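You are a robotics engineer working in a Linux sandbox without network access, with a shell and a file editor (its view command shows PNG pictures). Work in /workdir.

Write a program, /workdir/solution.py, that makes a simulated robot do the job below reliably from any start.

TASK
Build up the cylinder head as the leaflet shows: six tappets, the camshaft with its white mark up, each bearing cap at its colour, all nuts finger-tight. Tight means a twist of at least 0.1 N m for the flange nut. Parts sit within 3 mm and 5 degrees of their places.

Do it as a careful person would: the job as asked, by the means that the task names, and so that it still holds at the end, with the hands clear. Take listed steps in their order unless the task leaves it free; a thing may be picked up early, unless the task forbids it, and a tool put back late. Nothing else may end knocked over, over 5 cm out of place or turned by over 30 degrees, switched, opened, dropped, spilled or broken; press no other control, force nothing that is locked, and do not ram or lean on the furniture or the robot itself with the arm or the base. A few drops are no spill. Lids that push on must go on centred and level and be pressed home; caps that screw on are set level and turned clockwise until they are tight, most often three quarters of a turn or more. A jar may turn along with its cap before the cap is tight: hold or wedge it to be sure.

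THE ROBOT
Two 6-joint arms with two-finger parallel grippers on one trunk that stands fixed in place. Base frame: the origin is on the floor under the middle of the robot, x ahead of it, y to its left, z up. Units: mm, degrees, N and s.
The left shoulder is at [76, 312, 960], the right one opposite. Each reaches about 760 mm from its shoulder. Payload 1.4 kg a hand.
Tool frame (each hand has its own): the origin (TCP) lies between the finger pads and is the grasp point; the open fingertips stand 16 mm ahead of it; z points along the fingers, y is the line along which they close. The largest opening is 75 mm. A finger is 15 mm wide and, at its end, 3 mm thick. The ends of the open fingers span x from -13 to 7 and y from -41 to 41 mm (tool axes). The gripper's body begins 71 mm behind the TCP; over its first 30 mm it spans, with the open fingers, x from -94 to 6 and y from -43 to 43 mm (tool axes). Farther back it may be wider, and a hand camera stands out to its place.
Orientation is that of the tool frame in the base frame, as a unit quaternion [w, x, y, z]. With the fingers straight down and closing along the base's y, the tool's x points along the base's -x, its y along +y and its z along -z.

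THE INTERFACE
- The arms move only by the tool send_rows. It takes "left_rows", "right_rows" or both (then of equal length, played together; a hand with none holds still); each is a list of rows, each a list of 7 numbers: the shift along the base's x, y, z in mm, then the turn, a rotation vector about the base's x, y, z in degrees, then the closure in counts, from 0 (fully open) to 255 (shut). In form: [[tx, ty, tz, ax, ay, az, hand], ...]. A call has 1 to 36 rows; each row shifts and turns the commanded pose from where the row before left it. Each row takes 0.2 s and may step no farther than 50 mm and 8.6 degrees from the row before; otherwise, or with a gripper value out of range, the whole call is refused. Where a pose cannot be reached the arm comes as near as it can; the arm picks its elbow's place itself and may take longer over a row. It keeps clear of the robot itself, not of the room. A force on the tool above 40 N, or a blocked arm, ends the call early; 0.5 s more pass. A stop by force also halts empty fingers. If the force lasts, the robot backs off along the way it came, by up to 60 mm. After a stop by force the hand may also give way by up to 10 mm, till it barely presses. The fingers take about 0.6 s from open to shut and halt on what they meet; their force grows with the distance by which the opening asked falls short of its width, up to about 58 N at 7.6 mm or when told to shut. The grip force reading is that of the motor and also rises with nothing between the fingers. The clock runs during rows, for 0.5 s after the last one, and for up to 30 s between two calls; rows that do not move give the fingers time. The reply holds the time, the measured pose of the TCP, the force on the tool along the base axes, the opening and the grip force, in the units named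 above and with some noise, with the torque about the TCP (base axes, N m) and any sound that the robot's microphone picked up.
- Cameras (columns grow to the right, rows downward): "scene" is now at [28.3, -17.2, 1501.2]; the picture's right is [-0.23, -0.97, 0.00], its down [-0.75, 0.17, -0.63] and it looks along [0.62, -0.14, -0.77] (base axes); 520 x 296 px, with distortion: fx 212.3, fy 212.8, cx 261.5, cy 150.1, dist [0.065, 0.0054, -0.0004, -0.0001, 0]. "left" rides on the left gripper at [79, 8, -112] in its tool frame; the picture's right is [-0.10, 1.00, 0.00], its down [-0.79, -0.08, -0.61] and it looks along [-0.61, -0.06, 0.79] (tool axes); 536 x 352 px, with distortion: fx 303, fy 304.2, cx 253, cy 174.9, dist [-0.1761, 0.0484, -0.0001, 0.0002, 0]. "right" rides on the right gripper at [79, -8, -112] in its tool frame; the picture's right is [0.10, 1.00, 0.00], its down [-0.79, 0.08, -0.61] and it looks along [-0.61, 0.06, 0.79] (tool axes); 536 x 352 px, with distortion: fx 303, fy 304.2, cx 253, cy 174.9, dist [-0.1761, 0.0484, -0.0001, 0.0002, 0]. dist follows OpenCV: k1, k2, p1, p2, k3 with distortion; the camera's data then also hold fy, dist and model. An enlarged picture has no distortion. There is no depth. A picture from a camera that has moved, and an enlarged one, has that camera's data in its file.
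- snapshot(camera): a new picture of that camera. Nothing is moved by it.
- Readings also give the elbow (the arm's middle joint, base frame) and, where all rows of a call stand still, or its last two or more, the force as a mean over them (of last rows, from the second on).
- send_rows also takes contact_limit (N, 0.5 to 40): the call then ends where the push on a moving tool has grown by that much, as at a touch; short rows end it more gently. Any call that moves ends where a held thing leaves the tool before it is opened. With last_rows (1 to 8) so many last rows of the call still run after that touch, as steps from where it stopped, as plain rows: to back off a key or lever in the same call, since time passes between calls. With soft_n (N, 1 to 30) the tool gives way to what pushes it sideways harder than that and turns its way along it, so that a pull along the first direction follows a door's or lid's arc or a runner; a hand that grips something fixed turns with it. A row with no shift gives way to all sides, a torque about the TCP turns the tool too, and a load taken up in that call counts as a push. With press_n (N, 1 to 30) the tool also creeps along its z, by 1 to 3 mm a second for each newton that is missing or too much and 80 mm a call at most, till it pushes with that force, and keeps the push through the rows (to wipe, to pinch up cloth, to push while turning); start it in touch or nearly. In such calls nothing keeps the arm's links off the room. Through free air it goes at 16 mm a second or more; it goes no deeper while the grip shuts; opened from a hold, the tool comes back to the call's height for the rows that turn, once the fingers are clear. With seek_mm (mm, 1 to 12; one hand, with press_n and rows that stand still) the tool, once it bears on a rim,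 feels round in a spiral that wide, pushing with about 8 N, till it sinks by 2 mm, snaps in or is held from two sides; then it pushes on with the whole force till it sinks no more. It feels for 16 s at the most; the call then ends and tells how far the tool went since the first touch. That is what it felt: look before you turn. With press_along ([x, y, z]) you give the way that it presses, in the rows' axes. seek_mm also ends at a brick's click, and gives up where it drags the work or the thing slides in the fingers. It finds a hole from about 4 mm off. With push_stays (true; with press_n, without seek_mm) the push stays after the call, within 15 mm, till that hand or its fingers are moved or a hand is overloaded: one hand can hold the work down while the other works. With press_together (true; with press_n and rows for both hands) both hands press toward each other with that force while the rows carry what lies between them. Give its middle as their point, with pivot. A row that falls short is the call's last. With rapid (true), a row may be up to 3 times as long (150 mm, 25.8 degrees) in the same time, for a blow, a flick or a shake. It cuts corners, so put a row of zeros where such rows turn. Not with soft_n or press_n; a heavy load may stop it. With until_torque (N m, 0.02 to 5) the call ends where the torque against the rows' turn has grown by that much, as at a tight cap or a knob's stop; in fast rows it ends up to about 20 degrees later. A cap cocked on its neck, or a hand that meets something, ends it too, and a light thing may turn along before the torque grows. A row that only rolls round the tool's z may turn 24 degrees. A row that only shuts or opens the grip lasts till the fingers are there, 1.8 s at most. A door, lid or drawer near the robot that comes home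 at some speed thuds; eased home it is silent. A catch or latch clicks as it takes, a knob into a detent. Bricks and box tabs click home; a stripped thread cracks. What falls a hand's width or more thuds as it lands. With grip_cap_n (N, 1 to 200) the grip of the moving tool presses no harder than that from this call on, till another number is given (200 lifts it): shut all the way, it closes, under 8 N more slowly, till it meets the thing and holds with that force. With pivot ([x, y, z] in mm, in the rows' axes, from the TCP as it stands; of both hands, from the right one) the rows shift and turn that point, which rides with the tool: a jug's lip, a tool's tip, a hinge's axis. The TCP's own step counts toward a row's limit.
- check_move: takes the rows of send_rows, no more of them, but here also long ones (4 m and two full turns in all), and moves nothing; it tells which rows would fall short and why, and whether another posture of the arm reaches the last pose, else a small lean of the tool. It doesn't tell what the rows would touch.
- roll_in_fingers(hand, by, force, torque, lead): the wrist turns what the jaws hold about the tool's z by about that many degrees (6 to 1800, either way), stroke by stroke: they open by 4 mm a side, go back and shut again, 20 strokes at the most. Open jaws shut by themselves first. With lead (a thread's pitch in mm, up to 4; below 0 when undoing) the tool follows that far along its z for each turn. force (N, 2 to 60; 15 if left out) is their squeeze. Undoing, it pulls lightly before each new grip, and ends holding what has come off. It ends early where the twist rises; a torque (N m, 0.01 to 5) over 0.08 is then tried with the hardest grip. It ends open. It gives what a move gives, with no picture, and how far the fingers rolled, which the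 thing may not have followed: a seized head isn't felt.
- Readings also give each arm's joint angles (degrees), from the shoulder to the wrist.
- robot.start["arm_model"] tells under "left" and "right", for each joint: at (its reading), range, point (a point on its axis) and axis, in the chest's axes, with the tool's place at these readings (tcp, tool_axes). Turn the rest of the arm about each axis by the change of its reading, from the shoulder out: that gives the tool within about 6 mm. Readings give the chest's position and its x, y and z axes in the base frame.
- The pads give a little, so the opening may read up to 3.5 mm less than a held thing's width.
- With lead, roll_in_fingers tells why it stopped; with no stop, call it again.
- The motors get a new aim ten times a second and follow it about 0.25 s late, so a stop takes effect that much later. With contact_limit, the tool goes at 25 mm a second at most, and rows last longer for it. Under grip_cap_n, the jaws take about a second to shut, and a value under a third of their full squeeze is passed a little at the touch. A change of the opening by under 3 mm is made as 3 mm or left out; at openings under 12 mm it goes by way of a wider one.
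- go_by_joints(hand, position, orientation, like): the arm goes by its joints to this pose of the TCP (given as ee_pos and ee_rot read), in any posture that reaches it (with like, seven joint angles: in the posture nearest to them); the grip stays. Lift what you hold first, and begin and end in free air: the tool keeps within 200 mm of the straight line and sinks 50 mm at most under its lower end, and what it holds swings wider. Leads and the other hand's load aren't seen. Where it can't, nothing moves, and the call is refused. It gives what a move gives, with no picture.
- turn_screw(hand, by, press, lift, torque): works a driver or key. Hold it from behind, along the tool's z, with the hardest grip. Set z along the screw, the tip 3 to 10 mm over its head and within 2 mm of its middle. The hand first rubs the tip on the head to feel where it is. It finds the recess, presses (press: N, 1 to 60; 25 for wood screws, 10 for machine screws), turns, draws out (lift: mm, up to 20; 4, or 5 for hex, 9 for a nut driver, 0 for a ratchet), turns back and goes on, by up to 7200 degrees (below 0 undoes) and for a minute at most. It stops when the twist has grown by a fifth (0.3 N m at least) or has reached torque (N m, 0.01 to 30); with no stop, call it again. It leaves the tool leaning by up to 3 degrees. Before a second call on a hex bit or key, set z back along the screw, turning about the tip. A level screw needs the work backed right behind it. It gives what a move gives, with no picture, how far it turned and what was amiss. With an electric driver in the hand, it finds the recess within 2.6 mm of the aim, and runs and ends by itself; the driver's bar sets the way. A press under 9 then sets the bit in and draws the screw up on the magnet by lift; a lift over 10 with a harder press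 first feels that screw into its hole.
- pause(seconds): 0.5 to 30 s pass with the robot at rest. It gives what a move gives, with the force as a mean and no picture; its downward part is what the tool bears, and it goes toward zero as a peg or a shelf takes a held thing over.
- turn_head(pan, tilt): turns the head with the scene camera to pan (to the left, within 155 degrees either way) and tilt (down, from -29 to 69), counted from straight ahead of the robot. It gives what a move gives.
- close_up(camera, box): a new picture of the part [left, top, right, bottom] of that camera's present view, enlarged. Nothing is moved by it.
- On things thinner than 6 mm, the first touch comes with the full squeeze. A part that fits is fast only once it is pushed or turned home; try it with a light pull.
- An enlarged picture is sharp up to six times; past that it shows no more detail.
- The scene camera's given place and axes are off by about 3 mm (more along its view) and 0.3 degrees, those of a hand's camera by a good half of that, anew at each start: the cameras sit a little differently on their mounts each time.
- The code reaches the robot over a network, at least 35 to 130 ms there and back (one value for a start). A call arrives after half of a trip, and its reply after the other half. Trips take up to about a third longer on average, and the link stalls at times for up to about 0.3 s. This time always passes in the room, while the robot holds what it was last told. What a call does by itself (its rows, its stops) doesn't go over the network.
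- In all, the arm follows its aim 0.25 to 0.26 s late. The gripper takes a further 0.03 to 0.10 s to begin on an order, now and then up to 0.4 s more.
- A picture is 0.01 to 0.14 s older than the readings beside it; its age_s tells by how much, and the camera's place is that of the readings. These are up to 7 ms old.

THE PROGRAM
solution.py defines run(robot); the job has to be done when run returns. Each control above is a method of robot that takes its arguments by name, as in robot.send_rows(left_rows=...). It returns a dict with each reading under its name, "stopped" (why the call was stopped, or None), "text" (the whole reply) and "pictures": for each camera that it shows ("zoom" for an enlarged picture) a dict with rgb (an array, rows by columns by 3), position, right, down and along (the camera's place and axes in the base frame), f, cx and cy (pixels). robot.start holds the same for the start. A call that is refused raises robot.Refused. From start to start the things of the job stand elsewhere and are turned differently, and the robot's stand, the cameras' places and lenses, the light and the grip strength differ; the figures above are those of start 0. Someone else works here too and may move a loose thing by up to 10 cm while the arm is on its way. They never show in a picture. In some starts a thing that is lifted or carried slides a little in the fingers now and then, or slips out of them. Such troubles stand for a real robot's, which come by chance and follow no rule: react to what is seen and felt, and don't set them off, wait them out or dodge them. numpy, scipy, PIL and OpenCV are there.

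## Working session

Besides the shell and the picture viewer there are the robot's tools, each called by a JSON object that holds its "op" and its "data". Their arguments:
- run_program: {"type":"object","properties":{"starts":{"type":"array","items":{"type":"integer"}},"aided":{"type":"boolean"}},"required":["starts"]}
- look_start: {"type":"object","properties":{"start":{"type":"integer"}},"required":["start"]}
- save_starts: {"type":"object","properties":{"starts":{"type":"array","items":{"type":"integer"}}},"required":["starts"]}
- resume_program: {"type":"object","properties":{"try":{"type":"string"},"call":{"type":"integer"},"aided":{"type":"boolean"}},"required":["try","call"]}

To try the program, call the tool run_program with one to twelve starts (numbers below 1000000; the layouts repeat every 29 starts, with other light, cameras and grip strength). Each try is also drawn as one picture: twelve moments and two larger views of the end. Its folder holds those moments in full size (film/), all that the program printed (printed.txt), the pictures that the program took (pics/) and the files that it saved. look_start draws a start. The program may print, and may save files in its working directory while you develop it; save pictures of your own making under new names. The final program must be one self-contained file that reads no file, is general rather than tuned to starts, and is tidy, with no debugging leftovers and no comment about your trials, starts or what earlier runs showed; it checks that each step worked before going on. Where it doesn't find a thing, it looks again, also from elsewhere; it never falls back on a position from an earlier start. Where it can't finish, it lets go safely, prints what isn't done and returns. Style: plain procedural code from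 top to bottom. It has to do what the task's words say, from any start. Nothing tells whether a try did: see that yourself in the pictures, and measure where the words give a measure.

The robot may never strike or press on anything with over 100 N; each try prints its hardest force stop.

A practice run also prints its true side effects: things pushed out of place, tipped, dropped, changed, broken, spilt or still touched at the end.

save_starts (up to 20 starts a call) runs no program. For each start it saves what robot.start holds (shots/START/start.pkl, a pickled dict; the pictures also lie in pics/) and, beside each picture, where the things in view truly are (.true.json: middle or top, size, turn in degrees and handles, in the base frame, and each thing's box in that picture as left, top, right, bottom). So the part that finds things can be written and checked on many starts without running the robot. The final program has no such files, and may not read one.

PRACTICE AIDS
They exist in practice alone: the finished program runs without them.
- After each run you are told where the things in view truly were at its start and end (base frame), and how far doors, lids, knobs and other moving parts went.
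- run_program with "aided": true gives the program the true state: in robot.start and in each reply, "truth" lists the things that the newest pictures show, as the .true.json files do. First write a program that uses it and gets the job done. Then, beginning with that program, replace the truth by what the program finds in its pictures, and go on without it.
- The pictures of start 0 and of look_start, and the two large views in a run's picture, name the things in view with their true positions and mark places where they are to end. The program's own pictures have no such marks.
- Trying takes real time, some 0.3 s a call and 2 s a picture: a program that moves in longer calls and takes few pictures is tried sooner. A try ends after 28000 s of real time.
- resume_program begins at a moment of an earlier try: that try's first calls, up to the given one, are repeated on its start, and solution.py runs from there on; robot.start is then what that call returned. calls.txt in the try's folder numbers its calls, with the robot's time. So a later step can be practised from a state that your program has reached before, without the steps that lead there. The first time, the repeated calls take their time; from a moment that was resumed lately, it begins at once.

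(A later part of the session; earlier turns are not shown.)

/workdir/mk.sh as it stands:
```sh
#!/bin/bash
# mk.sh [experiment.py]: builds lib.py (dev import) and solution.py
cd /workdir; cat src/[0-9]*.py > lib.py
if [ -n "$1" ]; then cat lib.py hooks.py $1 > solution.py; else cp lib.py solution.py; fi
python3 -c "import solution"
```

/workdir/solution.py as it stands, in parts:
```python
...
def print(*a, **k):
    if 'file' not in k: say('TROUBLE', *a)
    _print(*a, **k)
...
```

View /workdir/tmp/a.png

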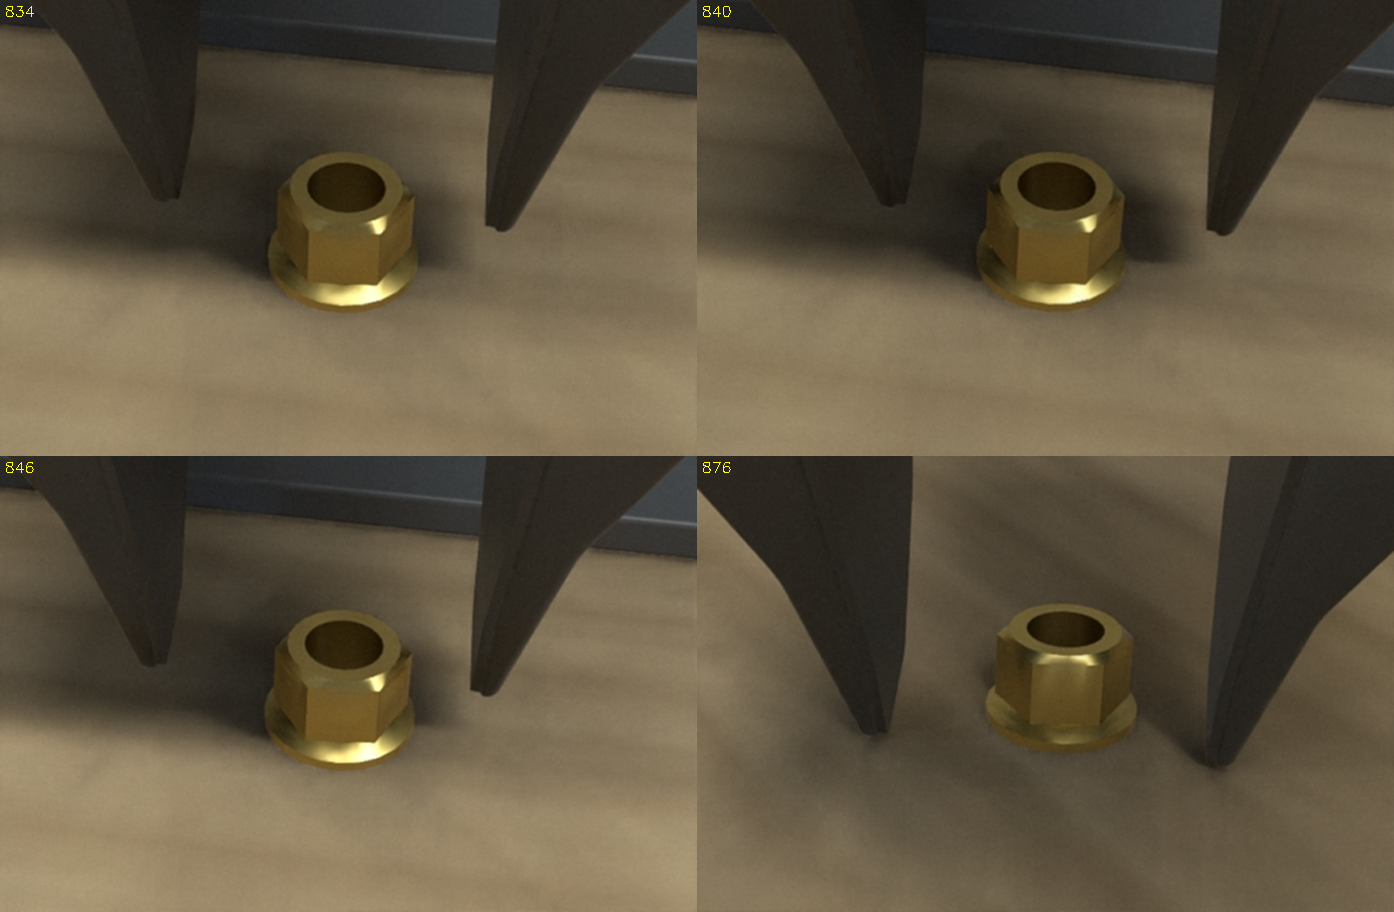

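```bash
cd /workdir && cat src/1_kin.py src/5_survey.py; ./mk.sh; python3 - <<'EOF'
import ast,re
s=open('/workdir/solution.py').read(); t=ast.parse(s)
names=[n.name for n in t.body if isinstance(n,(ast.FunctionDef,ast.ClassDef))]
for n in t.body:
    if isinstance(n,ast.Assign):
        names+=[x.id for tg in n.targets for x in ast.walk(tg) if isinstance(x,ast.Name)]
print('unused',[n for n in names if len(re.findall(r'\b%s\b'%n,s))<2])
print('dups',[n for n in set(names) if names.count(n)>1])
for f in t.body:
    if isinstance(f,ast.FunctionDef):
        st={x.id for x in ast.walk(f) if isinstance(x,ast.Name) and isinstance(x.ctx,ast.Store)}|{a.arg for a in f.args.args}
        ld={x.id for x in ast.walk(f) if isinstance(x,ast.Name) and isinstance(x.ctx,ast.Load)}
        if st-ld-{'_'}: print(f.name,st-ld-{'_'})
print(max(map(len,s.split('\n'))), s.count('\n'), re.findall(r'open\(|pickle|truth|import .*',s))
EOF
```

```text
"""Builds up the cylinder head: six tappets, the camshaft, three bearing caps, six nuts.

Places are given in the head's frame: origin in the middle of its deck, z up, y toward
the red bearing. A pose is a 4x4 matrix. Units are mm and degrees.
"""
import itertools
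from collections import Counter

import cv2
import numpy as np
from scipy.spatial.transform import Rotation

HANDS = {'left': 1, 'right': -1}
TABLE, PLATE = -88.0, -82.0
LOW = np.array([-148, -88, 22, -88, 2, -118.0])
HIGH = np.array([173, 118, 175, 88, 178, 118.0])
OPEN = 75.0

world = {}
arms = {hand: {} for hand in HANDS}


class Trouble(Exception):
    """A step did not work out."""


# ---------------------------------------------------------------- poses

def shift(x, y=None, z=None):
    T = np.eye(4)
    T[:3, 3] = x if y is None else (x, y, z)
    return T


def spin(axis, degrees):
    """Turn about a coordinate axis; an array of angles gives an array of poses."""
    a = np.radians(degrees)
    i, j = (axis + 1) % 3, (axis + 2) % 3
    T = np.zeros(np.shape(a) + (4, 4))
    T[..., axis, axis] = T[..., 3, 3] = 1
    T[..., i, i] = T[..., j, j] = np.cos(a)
    T[..., j, i] = np.sin(a)
    T[..., i, j] = -np.sin(a)
    return T


def pose(six):
    """Pose from a shift and a rotation vector."""
    T = shift(six[:3])
    T[:3, :3] = cv2.Rodrigues(np.radians(np.array(six[3:], float)))[0]
    return T


def six(T):
    """Shift and rotation vector of a pose."""
    return np.r_[T[:3, 3], Rotation.from_matrix(T[:3, :3]).as_rotvec(degrees=True)]


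def step_between(A, B):
    """Shift and turn from pose A to pose B, along the outer frame's axes."""
    return np.r_[B[:3, 3] - A[:3, 3], six(B @ inv(A))[3:]]


def inv(T):
    return np.linalg.inv(T)


def apply(T, points):
    return np.asarray(points, float) @ np.swapaxes(T[..., :3, :3], -1, -2) + (
        T[..., None, :3, 3] if np.ndim(points) > 1 else T[..., :3, 3])


def heading(T):
    return np.degrees(np.arctan2(T[1, 0], T[0, 0]))


def lean(T):
    """How far a pose's z axis is from upright."""
    return np.degrees(np.arccos(np.clip(T[..., 2, 2], -1, 1)))


def wrap(degrees, period=360):
    return (degrees + period / 2) % period - period / 2


def reach(azimuth, tilt):
    """Tool orientation: fingers down, then tilted toward the azimuth; they close level."""
    return spin(2, azimuth) @ spin(1, 180 - np.asarray(tilt, float))


# ---------------------------------------------------------------- kinematics

def frames(hand, q):
    """Poses of the six joints and the tool in the base frame."""
    s, q = HANDS[hand], np.asarray(q, float)
    chain = (((60, 300 * s, 960), 2, -s * q[..., 0]), ((20, 0, 0), 1, q[..., 1]),
             ((0, 0, 264), 1, q[..., 2]), ((-60, 0, 245), 1, q[..., 3]),
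             ((0, 0, 74), 0, s * (90 - q[..., 4])), ((0, 0, 35.3), 2, -s * q[..., 5]))
    T, out = np.eye(4), []
    for offset, axis, angle in chain:
        T = T @ shift(offset) @ spin(axis, angle)
        out.append(T)
    return np.stack(out + [T @ shift(44, 0, 131)], -3)


def forward(hand, q):
    return frames(hand, q)[..., 6, :, :]


def inverse(hand, T):
    """Joint angles for tool poses in the base frame; NaN where the arm is too short."""
    s = HANDS[hand]
    wrist = apply(T, (-44, 0, -166.3)) - (60, 300 * s, 960)
    yaw = np.degrees(np.arctan2(wrist[..., 1], wrist[..., 0]))
    M = spin(2, -yaw) @ T
    pitch = np.arctan2(M[..., 0, 2], M[..., 2, 2]) % (2 * np.pi)
    r = np.hypot(wrist[..., 0], wrist[..., 1]) - 20 - 74 * np.sin(pitch)
    z = wrist[..., 2] - 74 * np.cos(pitch)
    upper, fore, crank = 264, np.hypot(60, 245), np.arctan2(60, 245)
    with np.errstate(invalid='ignore'):
        bend = np.arccos((r * r + z * z - upper ** 2 - fore ** 2) / (2 * upper * fore))
    shoulder = np.arctan2(r, z) - np.arctan2(fore * np.sin(bend), upper + fore * np.cos(bend))
    return np.degrees(np.stack([
        -s * np.radians(yaw), shoulder, bend + crank, pitch - shoulder - bend - crank,
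        np.pi / 2 + s * np.arcsin(np.clip(M[..., 1, 2], -1, 1)),
        -s * np.arctan2(M[..., 1, 0], M[..., 1, 1])], -1))


def joint_axes(hand, F):
    s = HANDS[hand]
    return np.stack([sign * F[..., j, :3, axis] for j, (axis, sign) in
                     enumerate(((2, -s), (1, 1), (1, 1), (1, 1), (0, -s), (2, -s)))], -2)


def jacobian(hand, q, point=(0, 0, 0)):
    """Shift of a point of the tool, and the tool's turn, per degree of each joint."""
    F = frames(hand, q)
    axes, levers = joint_axes(hand, F), apply(F[..., 6, :, :], point)[..., None, :] - F[..., :6, :3, 3]
    return np.swapaxes(np.concatenate([np.radians(np.cross(axes, levers)), axes], -1), -1, -2)


def gravity_torques(hand, q, load):
    """Rough torque (N m) of the arm's weight and a load (kg) on each joint."""
    F = frames(hand, q)
    at = F[..., :3, 3]
    masses = (((at[..., 1, :] + at[..., 2, :]) / 2, 1.2, 1), ((at[..., 2, :] + at[..., 3, :]) / 2, 1.0, 2),
              (at[..., 4, :], 0.5, 3), (apply(F[..., 6, :, :], (-40, 0, -110)), 1.0, 5), (at[..., 6, :], load, 5))
    moment = sum(np.cross(centre[..., None, :] - at[..., :6, :], (0, 0, -0.00981 * kg))
                 * (np.arange(6) <= last)[:, None] for centre, kg, last in masses)
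    return (moment * joint_axes(hand, F)).sum(-1)


# ---------------------------------------------------------------- where the hand truly is
# The motors' readings are off. Each arm has a vector of errors, which every sight of
# the head refines: joint offsets, joint give per N m, the base's place, the camera's
# mount, small joint offsets that hold only near the present posture, and a trim: a fixed
# shift of the tool that comes about by one linear step in the joints, and so overshoots
# where the arm is nearly stretched.

ERROR_MEAN = np.r_[0, -0.4, -0.5, 0, 0, 0, 0, 0.07, 0.14, 0.25, 0.5, 0.5, 0, 0, 0, 0, -0.4, 0, np.zeros(15)]
ERROR_SPREAD = np.r_[0.8, 1, 1, 3.5, 2, 3, 0.01, 0.03, 0.04, 0.15, 0.3, 0.3, [4] * 3, [0.4] * 3,
                     [0.4] * 3, [0.25] * 3, 0.06, 0.06, 0.08, 0.1, 0.1, 0.1, [25] * 3]
PLACE, LOCAL, TRIM = slice(12, 18), slice(24, 30), slice(30, 33)
PROBES = 0.01 * np.eye(len(ERROR_MEAN))


def trimmed(hand, q, errors):
    scale = np.repeat((np.degrees(0.001), 1), 3)
    J = jacobian(hand, q) * scale[:, None]
    pull = inv(J @ np.swapaxes(J, -1, -2) + 0.012 ** 2 * np.eye(6)) @ (scale * np.r_[errors[TRIM], 0, 0, 0])
    return q + (pull[..., None] * J).sum(-2)


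def elbow(hand, q):
    """The elbow's angle, less what the trim takes from the reach that it has left."""
    return q[..., 2] - np.abs(trimmed(hand, q, arms[hand]['errors']) - q)[..., 2]


def joint_errors(hand, q, errors):
    return errors[:6] + errors[LOCAL] + errors[6:12] * gravity_torques(hand, q, arms[hand]['load'])


def base_pose(errors):
    return world['base'] @ shift(0, 0, 960) @ pose(errors[PLACE]) @ shift(0, 0, -960)


def tool_pose(hand, q=None, errors=None):
    """True pose of the tool for these motor angles (the present ones if left out)."""
    errors = arms[hand]['errors'] if errors is None else errors
    q = trimmed(hand, arms[hand]['q'] if q is None else q, errors)
    return base_pose(errors) @ forward(hand, q + joint_errors(hand, q, errors))


def first_errors(hand):
    """An arm's errors before any sight, and their covariance: with the tool hanging over the table the trim cancels them."""
    q, doubt = inverse(hand, shift(420, 300 * HANDS[hand], 880) @ reach(0, 0)), np.diag(ERROR_SPREAD ** 2)
    off, *probes = [(tool_pose(hand, q, ERROR_MEAN + d) - forward(hand, q))[:3, 3] for d in (0, *PROBES)]
    J = (probes - off).T / 0.01
    J[:, PLACE] = 0
    gain = doubt @ J.T @ inv(J @ doubt @ J.T + 4 ** 2 * np.eye(3))
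    return ERROR_MEAN - gain @ off, doubt - gain @ J @ doubt


def camera_pose(hand, errors=None):
    errors = arms[hand]['errors'] if errors is None else errors
    return tool_pose(hand, None, errors) @ pose(errors[18:24]) @ arms[hand]['mount']


def joints_for(hand, T):
    """Motor angles that truly bring the tool to the pose (or poses) T; NaN where there are none."""
    errors = arms[hand]['errors']
    q = inverse(hand, inv(base_pose(errors)) @ T.reshape(-1, 4, 4))
    wanted = forward(hand, q - joint_errors(hand, q - joint_errors(hand, q, errors), errors))
    asked, amiss = shift(-errors[TRIM]) @ wanted, np.isfinite(q[:, 2])
    for _ in range(15):
        got = forward(hand, trimmed(hand, inverse(hand, asked[amiss]), errors))
        asked[amiss] = wanted[amiss] @ inv(got) @ asked[amiss]
        amiss[amiss] = np.abs(got - wanted[amiss]).max((1, 2)) > 0.1
        if not amiss.any():
            break
    asked[amiss] = np.nan
    return inverse(hand, asked).reshape(T.shape[:-2] + (6,))


def joint_room(q):
    """Degrees to the nearest joint limit; negative where there is no such posture."""
    return np.nan_to_num(np.minimum(q - LOW, HIGH - q).min(-1), nan=-99)


# ---------------------------------------------------------------- finding the things

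def paint(rgb, colour):
    """How plainly pixels show a mark's colour, from 0 to 1."""
    r, g, b = np.moveaxis(np.log(rgb + 0.03), -1, 0)
    lead = {'red': r - g - 0.35, 'yellow': np.minimum(g - b - 0.5, 0.8 - r + g), 'blue': b - r - 0.15}[colour]
    return np.clip(lead / 0.4, 0, 1)


def head_guesses(view):
    """Poses at which the head's six colour marks would match the view."""
    grid = np.stack(np.meshgrid(np.arange(330, 800, 2.5), np.arange(-330, 330, 2.5), [826.0], indexing='ij'), -1)[:, :, 0]
    guesses = []
    for yaw in (0, -5, 5, -10, 10):
        score = np.mean([np.sqrt(paint(sample(view['rgb'], project(view, grid + apply(spin(2, yaw), (x, y, z)))), colour))
                         for colour, y in BEARINGS.items() for x, z in ((-33.3, 16.2), (-49.2, 4.7))], 0)
        score = cv2.GaussianBlur(score, (0, 0), 1.5)
        guesses.append((score.max(), shift(grid.reshape(-1, 3)[score.argmax()]) @ spin(2, yaw)))
    return [T for score, T in sorted(guesses, key=lambda guess: -guess[0])[:2]]


def wake(robot):
    world.update(robot=robot, base=np.eye(4), lenses=dict(robot.start['pictures']), parts=[], fixtures={}, failures=[])
    for hand, arm in arms.items():
        arm.update(part=None, load=0.0, load_at=np.zeros(3), asked=OPEN, owed=np.zeros(6), lead=np.array([-LEAD, LEAD]), kick=np.array([KICK, KICK]),
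                   mount=inv(read_pose(robot.start, hand)) @ camera_in_base(robot.start['pictures'][hand]))
        arm['errors'], arm['doubt'] = first_errors(hand)
    note(robot.start)
    for arm in arms.values():
        arm['aim'] = arm['q']


def parked(hand):
    return inverse(hand, shift(230, 500 * HANDS[hand], 1020) @ reach(0, 0))


def find_head():
    """Finds the head with the scene camera and makes its frame the world's."""
    for pan, tilt in ((0, 57), (10, 52), (-10, 52), (0, 62)):
        note(world['robot'].turn_head(pan=pan, tilt=tilt))
        take('scene')
        for guess in head_guesses(take('scene', (540, 0, 830), 900)):
            T, _, support = find([take('scene', guess[:3, 3] - (0, 0, 20), 400)], head_model, guess, spread(10, 10, 6, 0.3, 0.3, 4), 12)
            if support > 0.45:
                world.update(base=inv(T), scene=inv(T) @ world['scene'], fixtures={'robot': (inv(T), ROBOT_SOLIDS)})
                return
    raise Trouble('the cylinder head is not in sight')


def find_fingers(hand):
    """Sets the hand camera's mount by where the open fingers show in its picture."""
    view = take(hand, apply(tool_pose(hand), (5, 0, 5)), 130)
    view['barred'][:] = 0
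    T, _, support = find([view], fingers_model, view['tool'], spread(2.5, 2.5, 2.5, 0.1, 0.1, 0.1), 6)
    if support > 0.5:
        arms[hand]['mount'] = inv(T) @ view['tool'] @ arms[hand]['mount']
    return support > 0.5


def sight_head(hand, views, within=0):
    """Refines an arm's errors from views of the head, all taken where the arm now stands."""
    arm = arms[hand]
    camera = camera_pose(hand)
    J = np.array([six(camera @ inv(camera_pose(hand, arm['errors'] + d))) for d in PROBES]).T / 0.01
    doubt = J @ arm['doubt'] @ J.T
    if within:
        rolls = [camera @ spin(2, a) @ inv(camera) for a in ((0, -3, 3, -6, 6) if within > 20 else (0,))]
        T, left, support = find(views, head_model, np.eye(4), doubt, within, rolls)
    else:
        T, left, support = fit(views, head_model, np.eye(4), doubt, blurs=(5, 3, 1.7, 1), edge_error=0.6)
    if support < 0.4:
        return support
    gain, truly = arm['doubt'] @ J.T @ inv(doubt), inv(T) @ camera
    for _ in range(3):
        arm['errors'] = arm['errors'] + gain @ six(camera_pose(hand) @ inv(truly))
    arm['doubt'] = arm['doubt'] - gain @ (doubt - left) @ gain.T
    for view in views:
        view.update(pose=camera_pose(hand), tool=tool_pose(hand))
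    return support


def find_head_again(hand):
    if sight_head(hand, [take(hand)], 18) < 0.4:
        raise Trouble('the %s hand does not see the head' % hand)
unused ['run']
dups []
fingers_model {'eye'}
leaflet_model {'eye'}
clearance {'bottom'}
149 2194 ['import itertools', 'import Counter', 'import cv2', 'import numpy as np', 'import Rotation']
```

```bash
cd /workdir && ./mk.sh && cmp lib.py solution.py && cp solution.py tmp/solution_070.py && md5sum solution.py
```

```text
1499eda08420f0756dca5179999df542  solution.py
```

{"op": "run_program", "data": {"starts": [5001,5002,5003,5004,5005,5006,5007,5008,5009,5010,5011,5012]}}

```text
start 5001: the program ran to its end; ended at 2532 s after 1124 calls; force stops 0; side effects: none; picture: runs/070_start5001/film.png
truly, at the start (base frame, mm): bucket tappet middle [447.0, 144.0, 752.0], turned 144.0 degrees; bucket tappet middle [471.0, 242.0, 752.0], turned 84.0 degrees; bucket tappet middle [397.0, 339.0, 752.0], turned -128.0 degrees; bucket tappet middle [601.0, 17.0, 752.0], turned -43.0 degrees; bucket tappet middle [609.0, 199.0, 752.0], turned -130.0 degrees; bucket tappet middle [402.0, 223.0, 752.0], turned -19.0 degrees; camshaft middle [282.0, -229.0, 775.0], turned -90.0 degrees; red-marked bearing cap middle [416.0, -483.0, 749.0], turned 97.0 degrees; yellow-marked bearing cap middle [593.0, -432.0, 749.0], turned -113.0 degrees; blue-marked bearing cap middle [429.0, -274.0, 749.0], turned -116.0 degrees; flange nut middle [355.0, -25.0, 745.0], turned -45.0 degrees; flange nut middle [286.0, 211.0, 745.0], turned -112.0 degrees; flange nut middle [402.0, 270.0, 745.0], turned 23.0 degrees; flange nut middle [340.0, -73.0, 745.0], turned -142.0 degrees; flange nut middle [251.0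, -12.0, 745.0], turned -12.0 degrees; flange nut middle [348.0, 221.0, 745.0], turned -168.0 degrees
truly, at the end (base frame, mm): bucket tappet middle [475.0, 10.0, 828.0], turned -157.0 degrees; bucket tappet middle [475.0, -30.0, 828.0], turned -49.0 degrees; bucket tappet middle [475.0, -110.0, 828.0], turned 50.0 degrees; bucket tappet middle [475.0, -150.0, 828.0], turned 101.0 degrees; bucket tappet middle [475.0, 50.0, 828.0], turned -179.0 degrees; bucket tappet middle [475.0, -70.0, 828.0], turned 22.0 degrees; camshaft middle [475.0, -36.0, 855.0], turned -90.0 degrees; red-marked bearing cap middle [475.0, 29.0, 864.0], turned 90.0 degrees; yellow-marked bearing cap middle [475.0, -50.0, 864.0], turned -90.0 degrees; blue-marked bearing cap middle [475.0, -130.0, 864.0], turned -90.0 degrees; flange nut middle [451.0, -50.0, 879.0], turned -128.0 degrees; flange nut middle [499.0, -130.0, 879.0], turned 171.0 degrees; flange nut middle [499.0, 30.0, 879.0], turned 62.0 degrees; flange nut middle [499.0, -50.0, 879.0], turned -178.0 degrees; flange nut middle [451.0, 30.0, 879.0], turned 30.0 degrees; flange nut middle [451.0, -130.0, 879.0], turned 146.0 degrees
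The head is built up and all nuts are tight.

start 5002: the program ran to its end; ended at 2670 s after 1168 calls; force stops 0; side effects: none; picture: runs/070_start5002/film.png
truly, at the start (base frame, mm): bucket tappet middle [343.0, 122.0, 752.0], turned -131.0 degrees; bucket tappet middle [411.0, 224.0, 752.0], turned 131.0 degrees; bucket tappet middle [305.0, 179.0, 752.0], turned -142.0 degrees; bucket tappet middle [516.0, 187.0, 752.0], turned 79.0 degrees; bucket tappet middle [668.0, 99.0, 752.0], turned -165.0 degrees; bucket tappet middle [588.0, 241.0, 752.0], turned -59.0 degrees; camshaft middle [301.0, -360.0, 775.0], turned -104.0 degrees; red-marked bearing cap middle [439.0, -390.0, 749.0], turned -158.0 degrees; yellow-marked bearing cap middle [516.0, -345.0, 749.0], turned 152.0 degrees; blue-marked bearing cap middle [613.0, -260.0, 749.0], turned 31.0 degrees; flange nut middle [416.0, 174.0, 745.0], turned 72.0 degrees; flange nut middle [282.0, 85.0, 745.0], turned -179.0 degrees; flange nut middle [253.0, 172.0, 745.0], turned -61.0 degrees; flange nut middle [348.0, 32.0, 745.0], turned -62.0 degrees; flange nut middle [464.0, 241.0, 745.0], turned 14.0 degrees; flange nut middle [372.0, 286.0, 745.0], turned 119.0 degrees
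truly, at the end (base frame, mm): bucket tappet middle [475.0, -70.0, 828.0], turned -94.0 degrees; bucket tappet middle [475.0, -110.0, 828.0], turned -28.0 degrees; bucket tappet middle [475.0, 10.0, 828.0], turned -122.0 degrees; bucket tappet middle [475.0, -30.0, 828.0], turned -32.0 degrees; bucket tappet middle [475.0, -150.0, 828.0], turned -28.0 degrees; bucket tappet middle [475.0, 50.0, 828.0], turned -131.0 degrees; camshaft middle [475.0, -37.0, 855.0], turned -90.0 degrees; red-marked bearing cap middle [475.0, 30.0, 864.0], turned -89.0 degrees; yellow-marked bearing cap middle [475.0, -50.0, 864.0], turned 90.0 degrees; blue-marked bearing cap middle [475.0, -130.0, 864.0], turned 90.0 degrees; flange nut middle [451.0, 30.0, 879.0], turned -24.0 degrees; flange nut middle [499.0, -50.0, 879.0], turned 119.0 degrees; flange nut middle [499.0, -130.0, 879.0], turned -131.0 degrees; flange nut middle [451.0, -50.0, 879.0], turned -127.0 degrees; flange nut middle [499.0, 30.0, 879.0], turned -56.0 degrees; flange nut middle [451.0, -130.0, 879.0], turned -3.0 degrees
At the tappet: the tappet is not where it was
The head is built up and all nuts are tight.

start 5003: the program ran to its end; ended at 2882 s after 1343 calls; force stops 0; side effects: none; picture: runs/070_start5003/film.png
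truly, at the start (base frame, mm): bucket tappet middle [391.0, 153.0, 752.0], turned 29.0 degrees; bucket tappet middle [540.0, 218.0, 752.0], turned 93.0 degrees; bucket tappet middle [358.0, 374.0, 752.0], turned -136.0 degrees; bucket tappet middle [594.0, 204.0, 752.0], turned 43.0 degrees; bucket tappet middle [688.0, 273.0, 752.0], turned -14.0 degrees; bucket tappet middle [506.0, 296.0, 752.0], turned 178.0 degrees; camshaft middle [393.0, -293.0, 775.0], turned -99.0 degrees; yellow-marked bearing cap middle [608.0, -359.0, 749.0], turned -103.0 degrees; blue-marked bearing cap middle [505.0, -302.0, 749.0], turned -128.0 degrees; flange nut middle [386.0, 257.0, 745.0], turned -154.0 degrees; flange nut middle [359.0, 316.0, 745.0], turned 91.0 degrees; flange nut middle [457.0, 385.0, 745.0], turned -73.0 degrees; flange nut middle [393.0, 66.0, 745.0], turned 143.0 degrees; flange nut middle [452.0, 184.0, 745.0], turned -173.0 degrees; flange nut middle [546.0, 337.0, 745.0], turned 92.0 degrees; camshaft cradle middle [391.0, -306.0, 757.0], turned -99.0 degrees
truly, at the end (base frame, mm): bucket tappet middle [575.0, 10.0, 828.0], turned 38.0 degrees; bucket tappet middle [575.0, 50.0, 828.0], turned 45.0 degrees; bucket tappet middle [575.0, -110.0, 828.0], turned 166.0 degrees; bucket tappet middle [575.0, -30.0, 828.0], turned -29.0 degrees; bucket tappet middle [575.0, -150.0, 828.0], turned 105.0 degrees; bucket tappet middle [575.0, -70.0, 828.0], turned -177.0 degrees; camshaft middle [575.0, -37.0, 855.0], turned -90.0 degrees; red-marked bearing cap middle [575.0, 30.0, 864.0], turned -90.0 degrees; yellow-marked bearing cap middle [575.0, -51.0, 864.0], turned -90.0 degrees; blue-marked bearing cap middle [575.0, -130.0, 864.0], turned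 -91.0 degrees; flange nut middle [599.0, -130.0, 879.0], turned 172.0 degrees; flange nut middle [551.0, -130.0, 879.0], turned 40.0 degrees; flange nut middle [551.0, 30.0, 879.0], turned -70.0 degrees; flange nut middle [599.0, -50.0, 879.0], turned 119.0 degrees; flange nut middle [551.0, -50.0, 879.0], turned 170.0 degrees; flange nut middle [599.0, 30.0, 879.0], turned 86.0 degrees
The head is built up and all nuts are tight.

start 5004: the program ran to its end; ended at 2714 s after 1170 calls; force stops 0; side effects: none; picture: runs/070_start5004/film.png
truly, at the start (base frame, mm): bucket tappet middle [486.0, 161.0, 752.0], turned -11.0 degrees; bucket tappet middle [442.0, 275.0, 752.0], turned 33.0 degrees; bucket tappet middle [594.0, 180.0, 752.0], turned 5.0 degrees; bucket tappet middle [592.0, 340.0, 752.0], turned -74.0 degrees; bucket tappet middle [541.0, 243.0, 752.0], turned -61.0 degrees; camshaft middle [256.0, -215.0, 775.0], turned -94.0 degrees; red-marked bearing cap middle [523.0, -318.0, 749.0], turned 22.0 degrees; yellow-marked bearing cap middle [478.0, -427.0, 749.0], turned 131.0 degrees; blue-marked bearing cap middle [364.0, -250.0, 749.0], turned -161.0 degrees; flange nut middle [253.0, -20.0, 745.0], turned -165.0 degrees; flange nut middle [274.0, 179.0, 745.0], turned 117.0 degrees; flange nut middle [261.0, 226.0, 745.0], turned 71.0 degrees; flange nut middle [329.0, 9.0, 745.0], turned -63.0 degrees; flange nut middle [260.0, 126.0, 745.0], turned -28.0 degrees; flange nut middle [382.0, 191.0, 745.0], turned 46.0 degrees; camshaft cradle middle [255.0, -228.0, 757.0], turned -94.0 degrees
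truly, at the end (base frame, mm): bucket tappet middle [475.0, 50.0, 828.0], turned 41.0 degrees; bucket tappet middle [475.0, -70.0, 828.0], turned 40.0 degrees; bucket tappet middle [475.0, -110.0, 828.0], turned -39.0 degrees; bucket tappet middle [475.0, -150.0, 828.0], turned 137.0 degrees; bucket tappet middle [475.0, -30.0, 828.0], turned -165.0 degrees; bucket tappet middle [475.0, 10.0, 828.0], turned 65.0 degrees; camshaft middle [475.0, -37.0, 855.0], turned -90.0 degrees; red-marked bearing cap middle [475.0, 30.0, 864.0], turned 90.0 degrees; yellow-marked bearing cap middle [475.0, -50.0, 864.0], turned 90.0 degrees; blue-marked bearing cap middle [475.0, -130.0, 864.0], turned -90.0 degrees; flange nut middle [499.0, 30.0, 879.0], turned -96.0 degrees; flange nut middle [499.0, -130.0, 879.0], turned 70.0 degrees; flange nut middle [451.0, -130.0, 879.0], turned 4.0 degrees; flange nut middle [451.0, -50.0, 879.0], turned -136.0 degrees; flange nut middle [499.0, -50.0, 879.0], turned -78.0 degrees; flange nut middle [451.0, 30.0, 879.0], turned -36.0 degrees
At the tappet: the tappet is not where it was
At the tappet: the tappet has slipped out
The head is built up and all nuts are tight.

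start 5005: the program ran to its end; ended at 2799 s after 1299 calls; force stops 0; side effects: none; picture: runs/070_start5005/film.png
truly, at the start (base frame, mm): bucket tappet middle [528.0, 119.0, 752.0], turned 170.0 degrees; bucket tappet middle [562.0, 213.0, 752.0], turned -108.0 degrees; bucket tappet middle [501.0, 177.0, 752.0], turned -116.0 degrees; bucket tappet middle [657.0, 109.0, 752.0], turned 34.0 degrees; bucket tappet middle [637.0, 183.0, 752.0], turned 39.0 degrees; bucket tappet middle [680.0, 241.0, 752.0], turned -47.0 degrees; camshaft middle [335.0, -310.0, 775.0], turned -87.0 degrees; red-marked bearing cap middle [448.0, -415.0, 749.0], turned 66.0 degrees; yellow-marked bearing cap middle [367.0, -497.0, 749.0], turned 71.0 degrees; blue-marked bearing cap middle [529.0, -301.0, 749.0], turned 139.0 degrees; flange nut middle [411.0, 21.0, 745.0], turned -41.0 degrees; flange nut middle [324.0, 109.0, 745.0], turned -14.0 degrees; flange nut middle [318.0, 267.0, 745.0], turned 43.0 degrees; flange nut middle [422.0, 112.0, 745.0], turned -80.0 degrees; flange nut middle [370.0, 140.0, 745.0], turned -52.0 degrees; flange nut middle [280.0, 122.0, 745.0], turned 85.0 degrees
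truly, at the end (base frame, mm): bucket tappet middle [525.0, -40.0, 828.0], turned -179.0 degrees; bucket tappet middle [525.0, 0.0, 828.0], turned 149.0 degrees; bucket tappet middle [525.0, -80.0, 828.0], turned -115.0 degrees; bucket tappet middle [525.0, -200.0, 828.0], turned 167.0 degrees; bucket tappet middle [525.0, -120.0, 828.0], turned 150.0 degrees; bucket tappet middle [525.0, -160.0, 828.0], turned -143.0 degrees; camshaft middle [525.0, -86.0, 855.0], turned -90.0 degrees; red-marked bearing cap middle [525.0, -20.0, 864.0], turned 89.0 degrees; yellow-marked bearing cap middle [525.0, -100.0, 864.0], turned 90.0 degrees; blue-marked bearing cap middle [525.0, -180.0, 864.0], turned 90.0 degrees; flange nut middle [549.0, -100.0, 879.0], turned -25.0 degrees; flange nut middle [549.0, -20.0, 879.0], turned -61.0 degrees; flange nut middle [501.0, -180.0, 879.0], turned -7.0 degrees; flange nut middle [549.0, -180.0, 879.0], turned -124.0 degrees; flange nut middle [501.0, -20.0, 879.0], turned -84.0 degrees; flange nut middle [501.0, -100.0, 879.0], turned 36.0 degrees
At the tappet: the tappet is not where it was
At the tappet: the tappet has slipped out
At the camshaft: the camshaft has slipped out
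The head is built up and all nuts are tight.

start 5006: the program ran to its end; ended at 2655 s after 1162 calls; force stops 0; side effects: none; picture: runs/070_start5006/film.png
truly, at the start (base frame, mm): bucket tappet middle [543.0, 214.0, 752.0], turned 176.0 degrees; bucket tappet middle [438.0, 318.0, 752.0], turned 23.0 degrees; bucket tappet middle [419.0, 391.0, 752.0], turned -117.0 degrees; bucket tappet middle [615.0, 228.0, 752.0], turned 111.0 degrees; bucket tappet middle [536.0, 324.0, 752.0], turned -104.0 degrees; bucket tappet middle [627.0, 352.0, 752.0], turned 2.0 degrees; camshaft middle [331.0, -279.0, 775.0], turned -84.0 degrees; red-marked bearing cap middle [575.0, -311.0, 749.0], turned -14.0 degrees; yellow-marked bearing cap middle [431.0, -288.0, 749.0], turned 72.0 degrees; blue-marked bearing cap middle [570.0, -176.0, 749.0], turned 123.0 degrees; flange nut middle [300.0, 45.0, 745.0], turned -173.0 degrees; flange nut middle [343.0, 145.0, 745.0], turned -54.0 degrees; flange nut middle [268.0, 239.0, 745.0], turned -86.0 degrees; flange nut middle [296.0, 122.0, 745.0], turned -114.0 degrees; flange nut middle [323.0, 242.0, 745.0], turned -54.0 degrees; flange nut middle [370.0, 366.0, 745.0], turned 148.0 degrees
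truly, at the end (base frame, mm): bucket tappet middle [475.0, -20.0, 828.0], turned -85.0 degrees; bucket tappet middle [475.0, 100.0, 828.0], turned -165.0 degrees; bucket tappet middle [475.0, 60.0, 828.0], turned 140.0 degrees; bucket tappet middle [475.0, -60.0, 828.0], turned 52.0 degrees; bucket tappet middle [475.0, 20.0, 828.0], turned 136.0 degrees; bucket tappet middle [475.0, -100.0, 828.0], turned 73.0 degrees; camshaft middle [475.0, 14.0, 855.0], turned -90.0 degrees; red-marked bearing cap middle [475.0, 80.0, 864.0], turned 91.0 degrees; yellow-marked bearing cap middle [475.0, 0.0, 864.0], turned 90.0 degrees; blue-marked bearing cap middle [475.0, -80.0, 864.0], turned 90.0 degrees; flange nut middle [451.0, 0.0, 879.0], turned 153.0 degrees; flange nut middle [499.0, 80.0, 879.0], turned -9.0 degrees; flange nut middle [499.0, -80.0, 879.0], turned -118.0 degrees; flange nut middle [499.0, 0.0, 879.0], turned -141.0 degrees; flange nut middle [451.0, -80.0, 879.0], turned -19.0 degrees; flange nut middle [451.0, 80.0, 879.0], turned 49.0 degrees
The head is built up and all nuts are tight.

start 5007: the program ran to its end; ended at 2713 s after 1174 calls; force stops 0; side effects: none; picture: runs/070_start5007/film.png
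truly, at the start (base frame, mm): bucket tappet middle [667.0, 122.0, 752.0], turned 91.0 degrees; bucket tappet middle [398.0, 323.0, 752.0], turned -7.0 degrees; bucket tappet middle [500.0, 282.0, 752.0], turned 87.0 degrees; bucket tappet middle [549.0, 246.0, 752.0], turned 39.0 degrees; bucket tappet middle [594.0, 192.0, 752.0], turned 155.0 degrees; bucket tappet middle [676.0, 277.0, 752.0], turned 92.0 degrees; camshaft middle [322.0, -293.0, 775.0], turned -88.0 degrees; red-marked bearing cap middle [476.0, -372.0, 749.0], turned 179.0 degrees; yellow-marked bearing cap middle [633.0, -425.0, 749.0], turned 157.0 degrees; blue-marked bearing cap middle [664.0, -228.0, 749.0], turned -179.0 degrees; flange nut middle [299.0, 0.0, 745.0], turned -2.0 degrees; flange nut middle [459.0, 227.0, 745.0], turned 162.0 degrees; flange nut middle [310.0, 186.0, 745.0], turned 78.0 degrees; flange nut middle [508.0, 187.0, 745.0], turned -110.0 degrees; flange nut middle [412.0, 110.0, 745.0], turned -117.0 degrees; flange nut middle [375.0, 217.0, 745.0], turned 102.0 degrees
truly, at the end (base frame, mm): bucket tappet middle [525.0, -150.0, 828.0], turned -170.0 degrees; bucket tappet middle [525.0, -70.0, 828.0], turned 24.0 degrees; bucket tappet middle [525.0, -30.0, 828.0], turned -43.0 degrees; bucket tappet middle [525.0, 10.0, 828.0], turned 19.0 degrees; bucket tappet middle [525.0, 50.0, 828.0], turned 84.0 degrees; bucket tappet middle [525.0, -110.0, 828.0], turned 35.0 degrees; camshaft middle [525.0, -37.0, 855.0], turned -90.0 degrees; red-marked bearing cap middle [525.0, 30.0, 864.0], turned -89.0 degrees; yellow-marked bearing cap middle [525.0, -50.0, 864.0], turned 90.0 degrees; blue-marked bearing cap middle [525.0, -130.0, 864.0], turned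 90.0 degrees; flange nut middle [549.0, -50.0, 879.0], turned -77.0 degrees; flange nut middle [501.0, 30.0, 879.0], turned 170.0 degrees; flange nut middle [501.0, -50.0, 879.0], turned 59.0 degrees; flange nut middle [549.0, 30.0, 879.0], turned -92.0 degrees; flange nut middle [549.0, -130.0, 879.0], turned -130.0 degrees; flange nut middle [501.0, -130.0, 879.0], turned 31.0 degrees
At the tappet: the tappet is not where it was
The head is built up and all nuts are tight.

start 5008: the program ran to its end; ended at 2618 s after 1160 calls; force stops 0; side effects: none; picture: runs/070_start5008/film.png
truly, at the start (base frame, mm): bucket tappet middle [312.0, 22.0, 752.0], turned -106.0 degrees; bucket tappet middle [515.0, 145.0, 752.0], turned -108.0 degrees; bucket tappet middle [371.0, 288.0, 752.0], turned -179.0 degrees; bucket tappet middle [535.0, -66.0, 752.0], turned 167.0 degrees; bucket tappet middle [556.0, 244.0, 752.0], turned 64.0 degrees; bucket tappet middle [506.0, 256.0, 752.0], turned 69.0 degrees; camshaft middle [234.0, -358.0, 775.0], turned -105.0 degrees; red-marked bearing cap middle [473.0, -354.0, 749.0], turned -125.0 degrees; yellow-marked bearing cap middle [482.0, -434.0, 749.0], turned -63.0 degrees; blue-marked bearing cap middle [345.0, -336.0, 749.0], turned 0.0 degrees; flange nut middle [303.0, 142.0, 745.0], turned -117.0 degrees; flange nut middle [281.0, 82.0, 745.0], turned -165.0 degrees; flange nut middle [258.0, 303.0, 745.0], turned -179.0 degrees; flange nut middle [223.0, 10.0, 745.0], turned 29.0 degrees; flange nut middle [232.0, 118.0, 745.0], turned 97.0 degrees; flange nut middle [386.0, 220.0, 745.0], turned 60.0 degrees
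truly, at the end (base frame, mm): bucket tappet middle [425.0, -40.0, 828.0], turned 41.0 degrees; bucket tappet middle [425.0, 0.0, 828.0], turned 162.0 degrees; bucket tappet middle [425.0, -200.0, 828.0], turned -15.0 degrees; bucket tappet middle [425.0, -120.0, 828.0], turned 169.0 degrees; bucket tappet middle [425.0, -80.0, 828.0], turned -6.0 degrees; bucket tappet middle [425.0, -160.0, 828.0], turned -41.0 degrees; camshaft middle [425.0, -86.0, 855.0], turned -90.0 degrees; red-marked bearing cap middle [425.0, -20.0, 864.0], turned -90.0 degrees; yellow-marked bearing cap middle [425.0, -100.0, 864.0], turned -90.0 degrees; blue-marked bearing cap middle [425.0, -180.0, 864.0], turned 90.0 degrees; flange nut middle [449.0, -20.0, 879.0], turned -148.0 degrees; flange nut middle [449.0, -100.0, 879.0], turned 179.0 degrees; flange nut middle [401.0, -180.0, 879.0], turned 135.0 degrees; flange nut middle [449.0, -180.0, 879.0], turned -49.0 degrees; flange nut middle [401.0, -100.0, 879.0], turned 32.0 degrees; flange nut middle [401.0, -20.0, 879.0], turned 91.0 degrees
The head is built up and all nuts are tight.

start 5009: the program ran to its end; ended at 2645 s after 1193 calls; force stops 0; side effects: none; picture: runs/070_start5009/film.png
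truly, at the start (base frame, mm): bucket tappet middle [389.0, 284.0, 752.0], turned -20.0 degrees; bucket tappet middle [458.0, 321.0, 752.0], turned 52.0 degrees; bucket tappet middle [603.0, 323.0, 752.0], turned -55.0 degrees; camshaft middle [349.0, -201.0, 775.0], turned -87.0 degrees; red-marked bearing cap middle [731.0, -112.0, 749.0], turned 65.0 degrees; yellow-marked bearing cap middle [482.0, -188.0, 749.0], turned 12.0 degrees; blue-marked bearing cap middle [555.0, -148.0, 749.0], turned 172.0 degrees; flange nut middle [331.0, 153.0, 745.0], turned -53.0 degrees; flange nut middle [294.0, 332.0, 745.0], turned 13.0 degrees; flange nut middle [400.0, 419.0, 745.0], turned 73.0 degrees; flange nut middle [373.0, 226.0, 745.0], turned 145.0 degrees; flange nut middle [501.0, 470.0, 745.0], turned 88.0 degrees; camshaft cradle middle [350.0, -214.0, 757.0], turned -87.0 degrees
truly, at the end (base frame, mm): bucket tappet middle [525.0, 160.0, 828.0], turned -81.0 degrees; bucket tappet middle [525.0, 80.0, 828.0], turned 10.0 degrees; bucket tappet middle [525.0, 120.0, 828.0], turned 157.0 degrees; bucket tappet middle [525.0, 200.0, 828.0], turned 148.0 degrees; bucket tappet middle [525.0, 40.0, 828.0], turned -159.0 degrees; bucket tappet middle [525.0, 0.0, 828.0], turned -117.0 degrees; camshaft middle [525.0, 113.0, 855.0], turned -90.0 degrees; red-marked bearing cap middle [525.0, 180.0, 864.0], turned 90.0 degrees; yellow-marked bearing cap middle [525.0, 100.0, 864.0], turned 90.0 degrees; blue-marked bearing cap middle [525.0, 20.0, 864.0], turned 90.0 degrees; flange nut middle [501.0, 180.0, 879.0], turned -1.0 degrees; flange nut middle [501.0, 20.0, 879.0], turned 50.0 degrees; flange nut middle [501.0, 100.0, 879.0], turned -41.0 degrees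; flange nut middle [549.0, 180.0, 879.0], turned 104.0 degrees; flange nut middle [549.0, 20.0, 879.0], turned -91.0 degrees; flange nut middle [549.0, 100.0, 879.0], turned 70.0 degrees
At the tappet: the tappet is not where it was
The head is built up and all nuts are tight.

start 5010: the program ran to its end; ended at 2891 s after 1328 calls; force stops 0; side effects: none; picture: runs/070_start5010/film.png
truly, at the start (base frame, mm): bucket tappet middle [451.0, 192.0, 752.0], turned 42.0 degrees; bucket tappet middle [436.0, 248.0, 752.0], turned -58.0 degrees; bucket tappet middle [466.0, 326.0, 752.0], turned -142.0 degrees; bucket tappet middle [545.0, 206.0, 752.0], turned 158.0 degrees; bucket tappet middle [549.0, 270.0, 752.0], turned -77.0 degrees; bucket tappet middle [593.0, 354.0, 752.0], turned -56.0 degrees; camshaft middle [360.0, -175.0, 775.0], turned -99.0 degrees; red-marked bearing cap middle [610.0, -351.0, 749.0], turned -35.0 degrees; yellow-marked bearing cap middle [503.0, -317.0, 749.0], turned -4.0 degrees; blue-marked bearing cap middle [726.0, -232.0, 749.0], turned 20.0 degrees; flange nut middle [324.0, 144.0, 745.0], turned -29.0 degrees; flange nut middle [320.0, 255.0, 745.0], turned 154.0 degrees; flange nut middle [339.0, 327.0, 745.0], turned -6.0 degrees; flange nut middle [298.0, 36.0, 745.0], turned -62.0 degrees; flange nut middle [496.0, 244.0, 745.0], turned 45.0 degrees; flange nut middle [338.0, 215.0, 745.0], turned -7.0 degrees
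truly, at the end (base frame, mm): bucket tappet middle [525.0, -20.0, 828.0], turned 49.0 degrees; bucket tappet middle [525.0, -60.0, 828.0], turned -179.0 degrees; bucket tappet middle [525.0, 60.0, 828.0], turned 104.0 degrees; bucket tappet middle [525.0, -100.0, 828.0], turned -71.0 degrees; bucket tappet middle [525.0, 20.0, 828.0], turned -138.0 degrees; bucket tappet middle [525.0, 100.0, 828.0], turned -137.0 degrees; camshaft middle [525.0, 13.0, 855.0], turned -90.0 degrees; red-marked bearing cap middle [525.0, 80.0, 864.0], turned -89.0 degrees; yellow-marked bearing cap middle [525.0, 0.0, 864.0], turned -90.0 degrees; blue-marked bearing cap middle [525.0, -81.0, 864.0], turned 90.0 degrees; flange nut middle [549.0, 80.0, 879.0], turned 48.0 degrees; flange nut middle [501.0, -80.0, 879.0], turned -178.0 degrees; flange nut middle [501.0, 80.0, 879.0], turned 31.0 degrees; flange nut middle [501.0, 0.0, 879.0], turned -20.0 degrees; flange nut middle [549.0, 0.0, 879.0], turned -12.0 degrees; flange nut middle [549.0, -80.0, 879.0], turned -56.0 degrees
At the tappet: the tappet sits askew in the fingers
The head is built up and all nuts are tight.

start 5011: the program ran to its end; ended at 2794 s after 1236 calls; force stops 0; side effects: none; picture: runs/070_start5011/film.png
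truly, at the start (base frame, mm): bucket tappet middle [491.0, 103.0, 752.0], turned -30.0 degrees; bucket tappet middle [554.0, 166.0, 752.0], turned -95.0 degrees; bucket tappet middle [493.0, 173.0, 752.0], turned -118.0 degrees; bucket tappet middle [687.0, 114.0, 752.0], turned 133.0 degrees; bucket tappet middle [629.0, 87.0, 752.0], turned 7.0 degrees; bucket tappet middle [491.0, 345.0, 752.0], turned -122.0 degrees; camshaft middle [370.0, -245.0, 775.0], turned -65.0 degrees; red-marked bearing cap middle [591.0, -399.0, 749.0], turned 80.0 degrees; yellow-marked bearing cap middle [502.0, -409.0, 749.0], turned -163.0 degrees; blue-marked bearing cap middle [589.0, -335.0, 749.0], turned -79.0 degrees; flange nut middle [367.0, 108.0, 745.0], turned 152.0 degrees; flange nut middle [308.0, 244.0, 745.0], turned 32.0 degrees; flange nut middle [472.0, 219.0, 745.0], turned -158.0 degrees; flange nut middle [338.0, 57.0, 745.0], turned -61.0 degrees; flange nut middle [357.0, 166.0, 745.0], turned 112.0 degrees; flange nut middle [416.0, 254.0, 745.0], turned 93.0 degrees
truly, at the end (base frame, mm): bucket tappet middle [525.0, -40.0, 828.0], turned 10.0 degrees; bucket tappet middle [525.0, 0.0, 828.0], turned -166.0 degrees; bucket tappet middle [525.0, -80.0, 828.0], turned -128.0 degrees; bucket tappet middle [525.0, -160.0, 828.0], turned 117.0 degrees; bucket tappet middle [525.0, -200.0, 828.0], turned 151.0 degrees; bucket tappet middle [525.0, -120.0, 828.0], turned -99.0 degrees; camshaft middle [525.0, -86.0, 855.0], turned -90.0 degrees; red-marked bearing cap middle [525.0, -20.0, 864.0], turned 89.0 degrees; yellow-marked bearing cap middle [525.0, -100.0, 864.0], turned -90.0 degrees; blue-marked bearing cap middle [525.0, -180.0, 864.0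], turned -90.0 degrees; flange nut middle [501.0, -100.0, 879.0], turned 104.0 degrees; flange nut middle [549.0, -180.0, 879.0], turned -19.0 degrees; flange nut middle [501.0, -20.0, 879.0], turned -140.0 degrees; flange nut middle [549.0, -100.0, 879.0], turned -131.0 degrees; flange nut middle [549.0, -20.0, 879.0], turned 84.0 degrees; flange nut middle [501.0, -180.0, 879.0], turned -131.0 degrees
At the tappet: the tappet is not where it was
The head is built up and all nuts are tight.

start 5012: the program ran to its end; ended at 2454 s after 1069 calls; force stops 0; side effects: none; picture: runs/070_start5012/film.png
truly, at the start (base frame, mm): bucket tappet middle [356.0, 98.0, 752.0], turned -112.0 degrees; bucket tappet middle [403.0, 263.0, 752.0], turned 56.0 degrees; bucket tappet middle [472.0, 296.0, 752.0], turned 101.0 degrees; bucket tappet middle [468.0, 238.0, 752.0], turned -138.0 degrees; bucket tappet middle [663.0, 241.0, 752.0], turned -69.0 degrees; bucket tappet middle [593.0, 282.0, 752.0], turned -175.0 degrees; camshaft middle [275.0, -346.0, 775.0], turned -87.0 degrees; red-marked bearing cap middle [343.0, -344.0, 749.0], turned -9.0 degrees; yellow-marked bearing cap middle [472.0, -474.0, 749.0], turned 69.0 degrees; blue-marked bearing cap middle [324.0, -166.0, 749.0], turned -74.0 degrees; flange nut middle [255.0, 134.0, 745.0], turned 160.0 degrees; flange nut middle [297.0, 114.0, 745.0], turned 88.0 degrees; flange nut middle [391.0, 405.0, 745.0], turned -52.0 degrees; flange nut middle [366.0, 141.0, 745.0], turned 19.0 degrees; flange nut middle [350.0, 212.0, 745.0], turned -13.0 degrees; flange nut middle [541.0, 244.0, 745.0], turned -170.0 degrees
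truly, at the end (base frame, mm): bucket tappet middle [475.0, 10.0, 828.0], turned -102.0 degrees; bucket tappet middle [475.0, -70.0, 828.0], turned 86.0 degrees; bucket tappet middle [475.0, -30.0, 828.0], turned 68.0 degrees; bucket tappet middle [475.0, -110.0, 828.0], turned -167.0 degrees; bucket tappet middle [475.0, -150.0, 828.0], turned 26.0 degrees; bucket tappet middle [475.0, 50.0, 828.0], turned 93.0 degrees; camshaft middle [475.0, -37.0, 855.0], turned -90.0 degrees; red-marked bearing cap middle [475.0, 30.0, 864.0], turned -90.0 degrees; yellow-marked bearing cap middle [475.0, -50.0, 864.0], turned 90.0 degrees; blue-marked bearing cap middle [475.0, -130.0, 864.0], turned -90.0 degrees; flange nut middle [451.0, -50.0, 879.0], turned 111.0 degrees; flange nut middle [499.0, -50.0, 879.0], turned 61.0 degrees; flange nut middle [451.0, 30.0, 879.0], turned -162.0 degrees; flange nut middle [499.0, -130.0, 879.0], turned -9.0 degrees; flange nut middle [451.0, -130.0, 879.0], turned -83.0 degrees; flange nut middle [499.0, 30.0, 879.0], turned 143.0 degrees
The head is built up and all nuts are tight.
```

```bash
cd /workdir && md5sum solution.py tmp/solution_070.py; ls runs/070_start5005 runs/070_start5005/film; ls runs/070_start5005/pics | tail -6; ls runs/070_start5005/pics | wc -l; tail -22 runs/070_start5005/calls.txt | cut -c1-220
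```

```text
1499eda08420f0756dca5179999df542  solution.py
1499eda08420f0756dca5179999df542  tmp/solution_070.py
runs/070_start5005:
calls.txt
film
film.png
pics
printed.txt
solution.py

runs/070_start5005/film:
00_0s.png
01_51s.png
02_142s.png
03_225s.png
04_441s.png
05_699s.png
06_964s.png
07_1190s.png
08_1636s.png
09_2016s.png
10_2621s.png
11_2799s.png
958_zoom.json
958_zoom.png
974_zoom.json
974_zoom.png
989_zoom.json
989_zoom.png
782
1278 2751.9 s send_rows
1279 2756.9 s send_rows
1280 2756.9 s close_up
1281 2765.5 s send_rows
1282 2770.5 s send_rows
1283 2770.5 s close_up
1284 2780.4 s send_rows
1285 2781.3 s send_rows
1286 2782.1 s go_by_joints
1287 2786.3 s send_rows
1288 2786.4 s close_up
1289 2788.4 s send_rows
1290 2789.3 s send_rows
1291 2790.1 s go_by_joints
1292 2791.3 s send_rows
1293 2791.4 s close_up
1294 2793.1 s send_rows
1295 2793.9 s send_rows
1296 2797.3 s send_rows
1297 2798.3 s pause
1298 2799.1 s go_by_joints
1299 2799.2 s close_up
```

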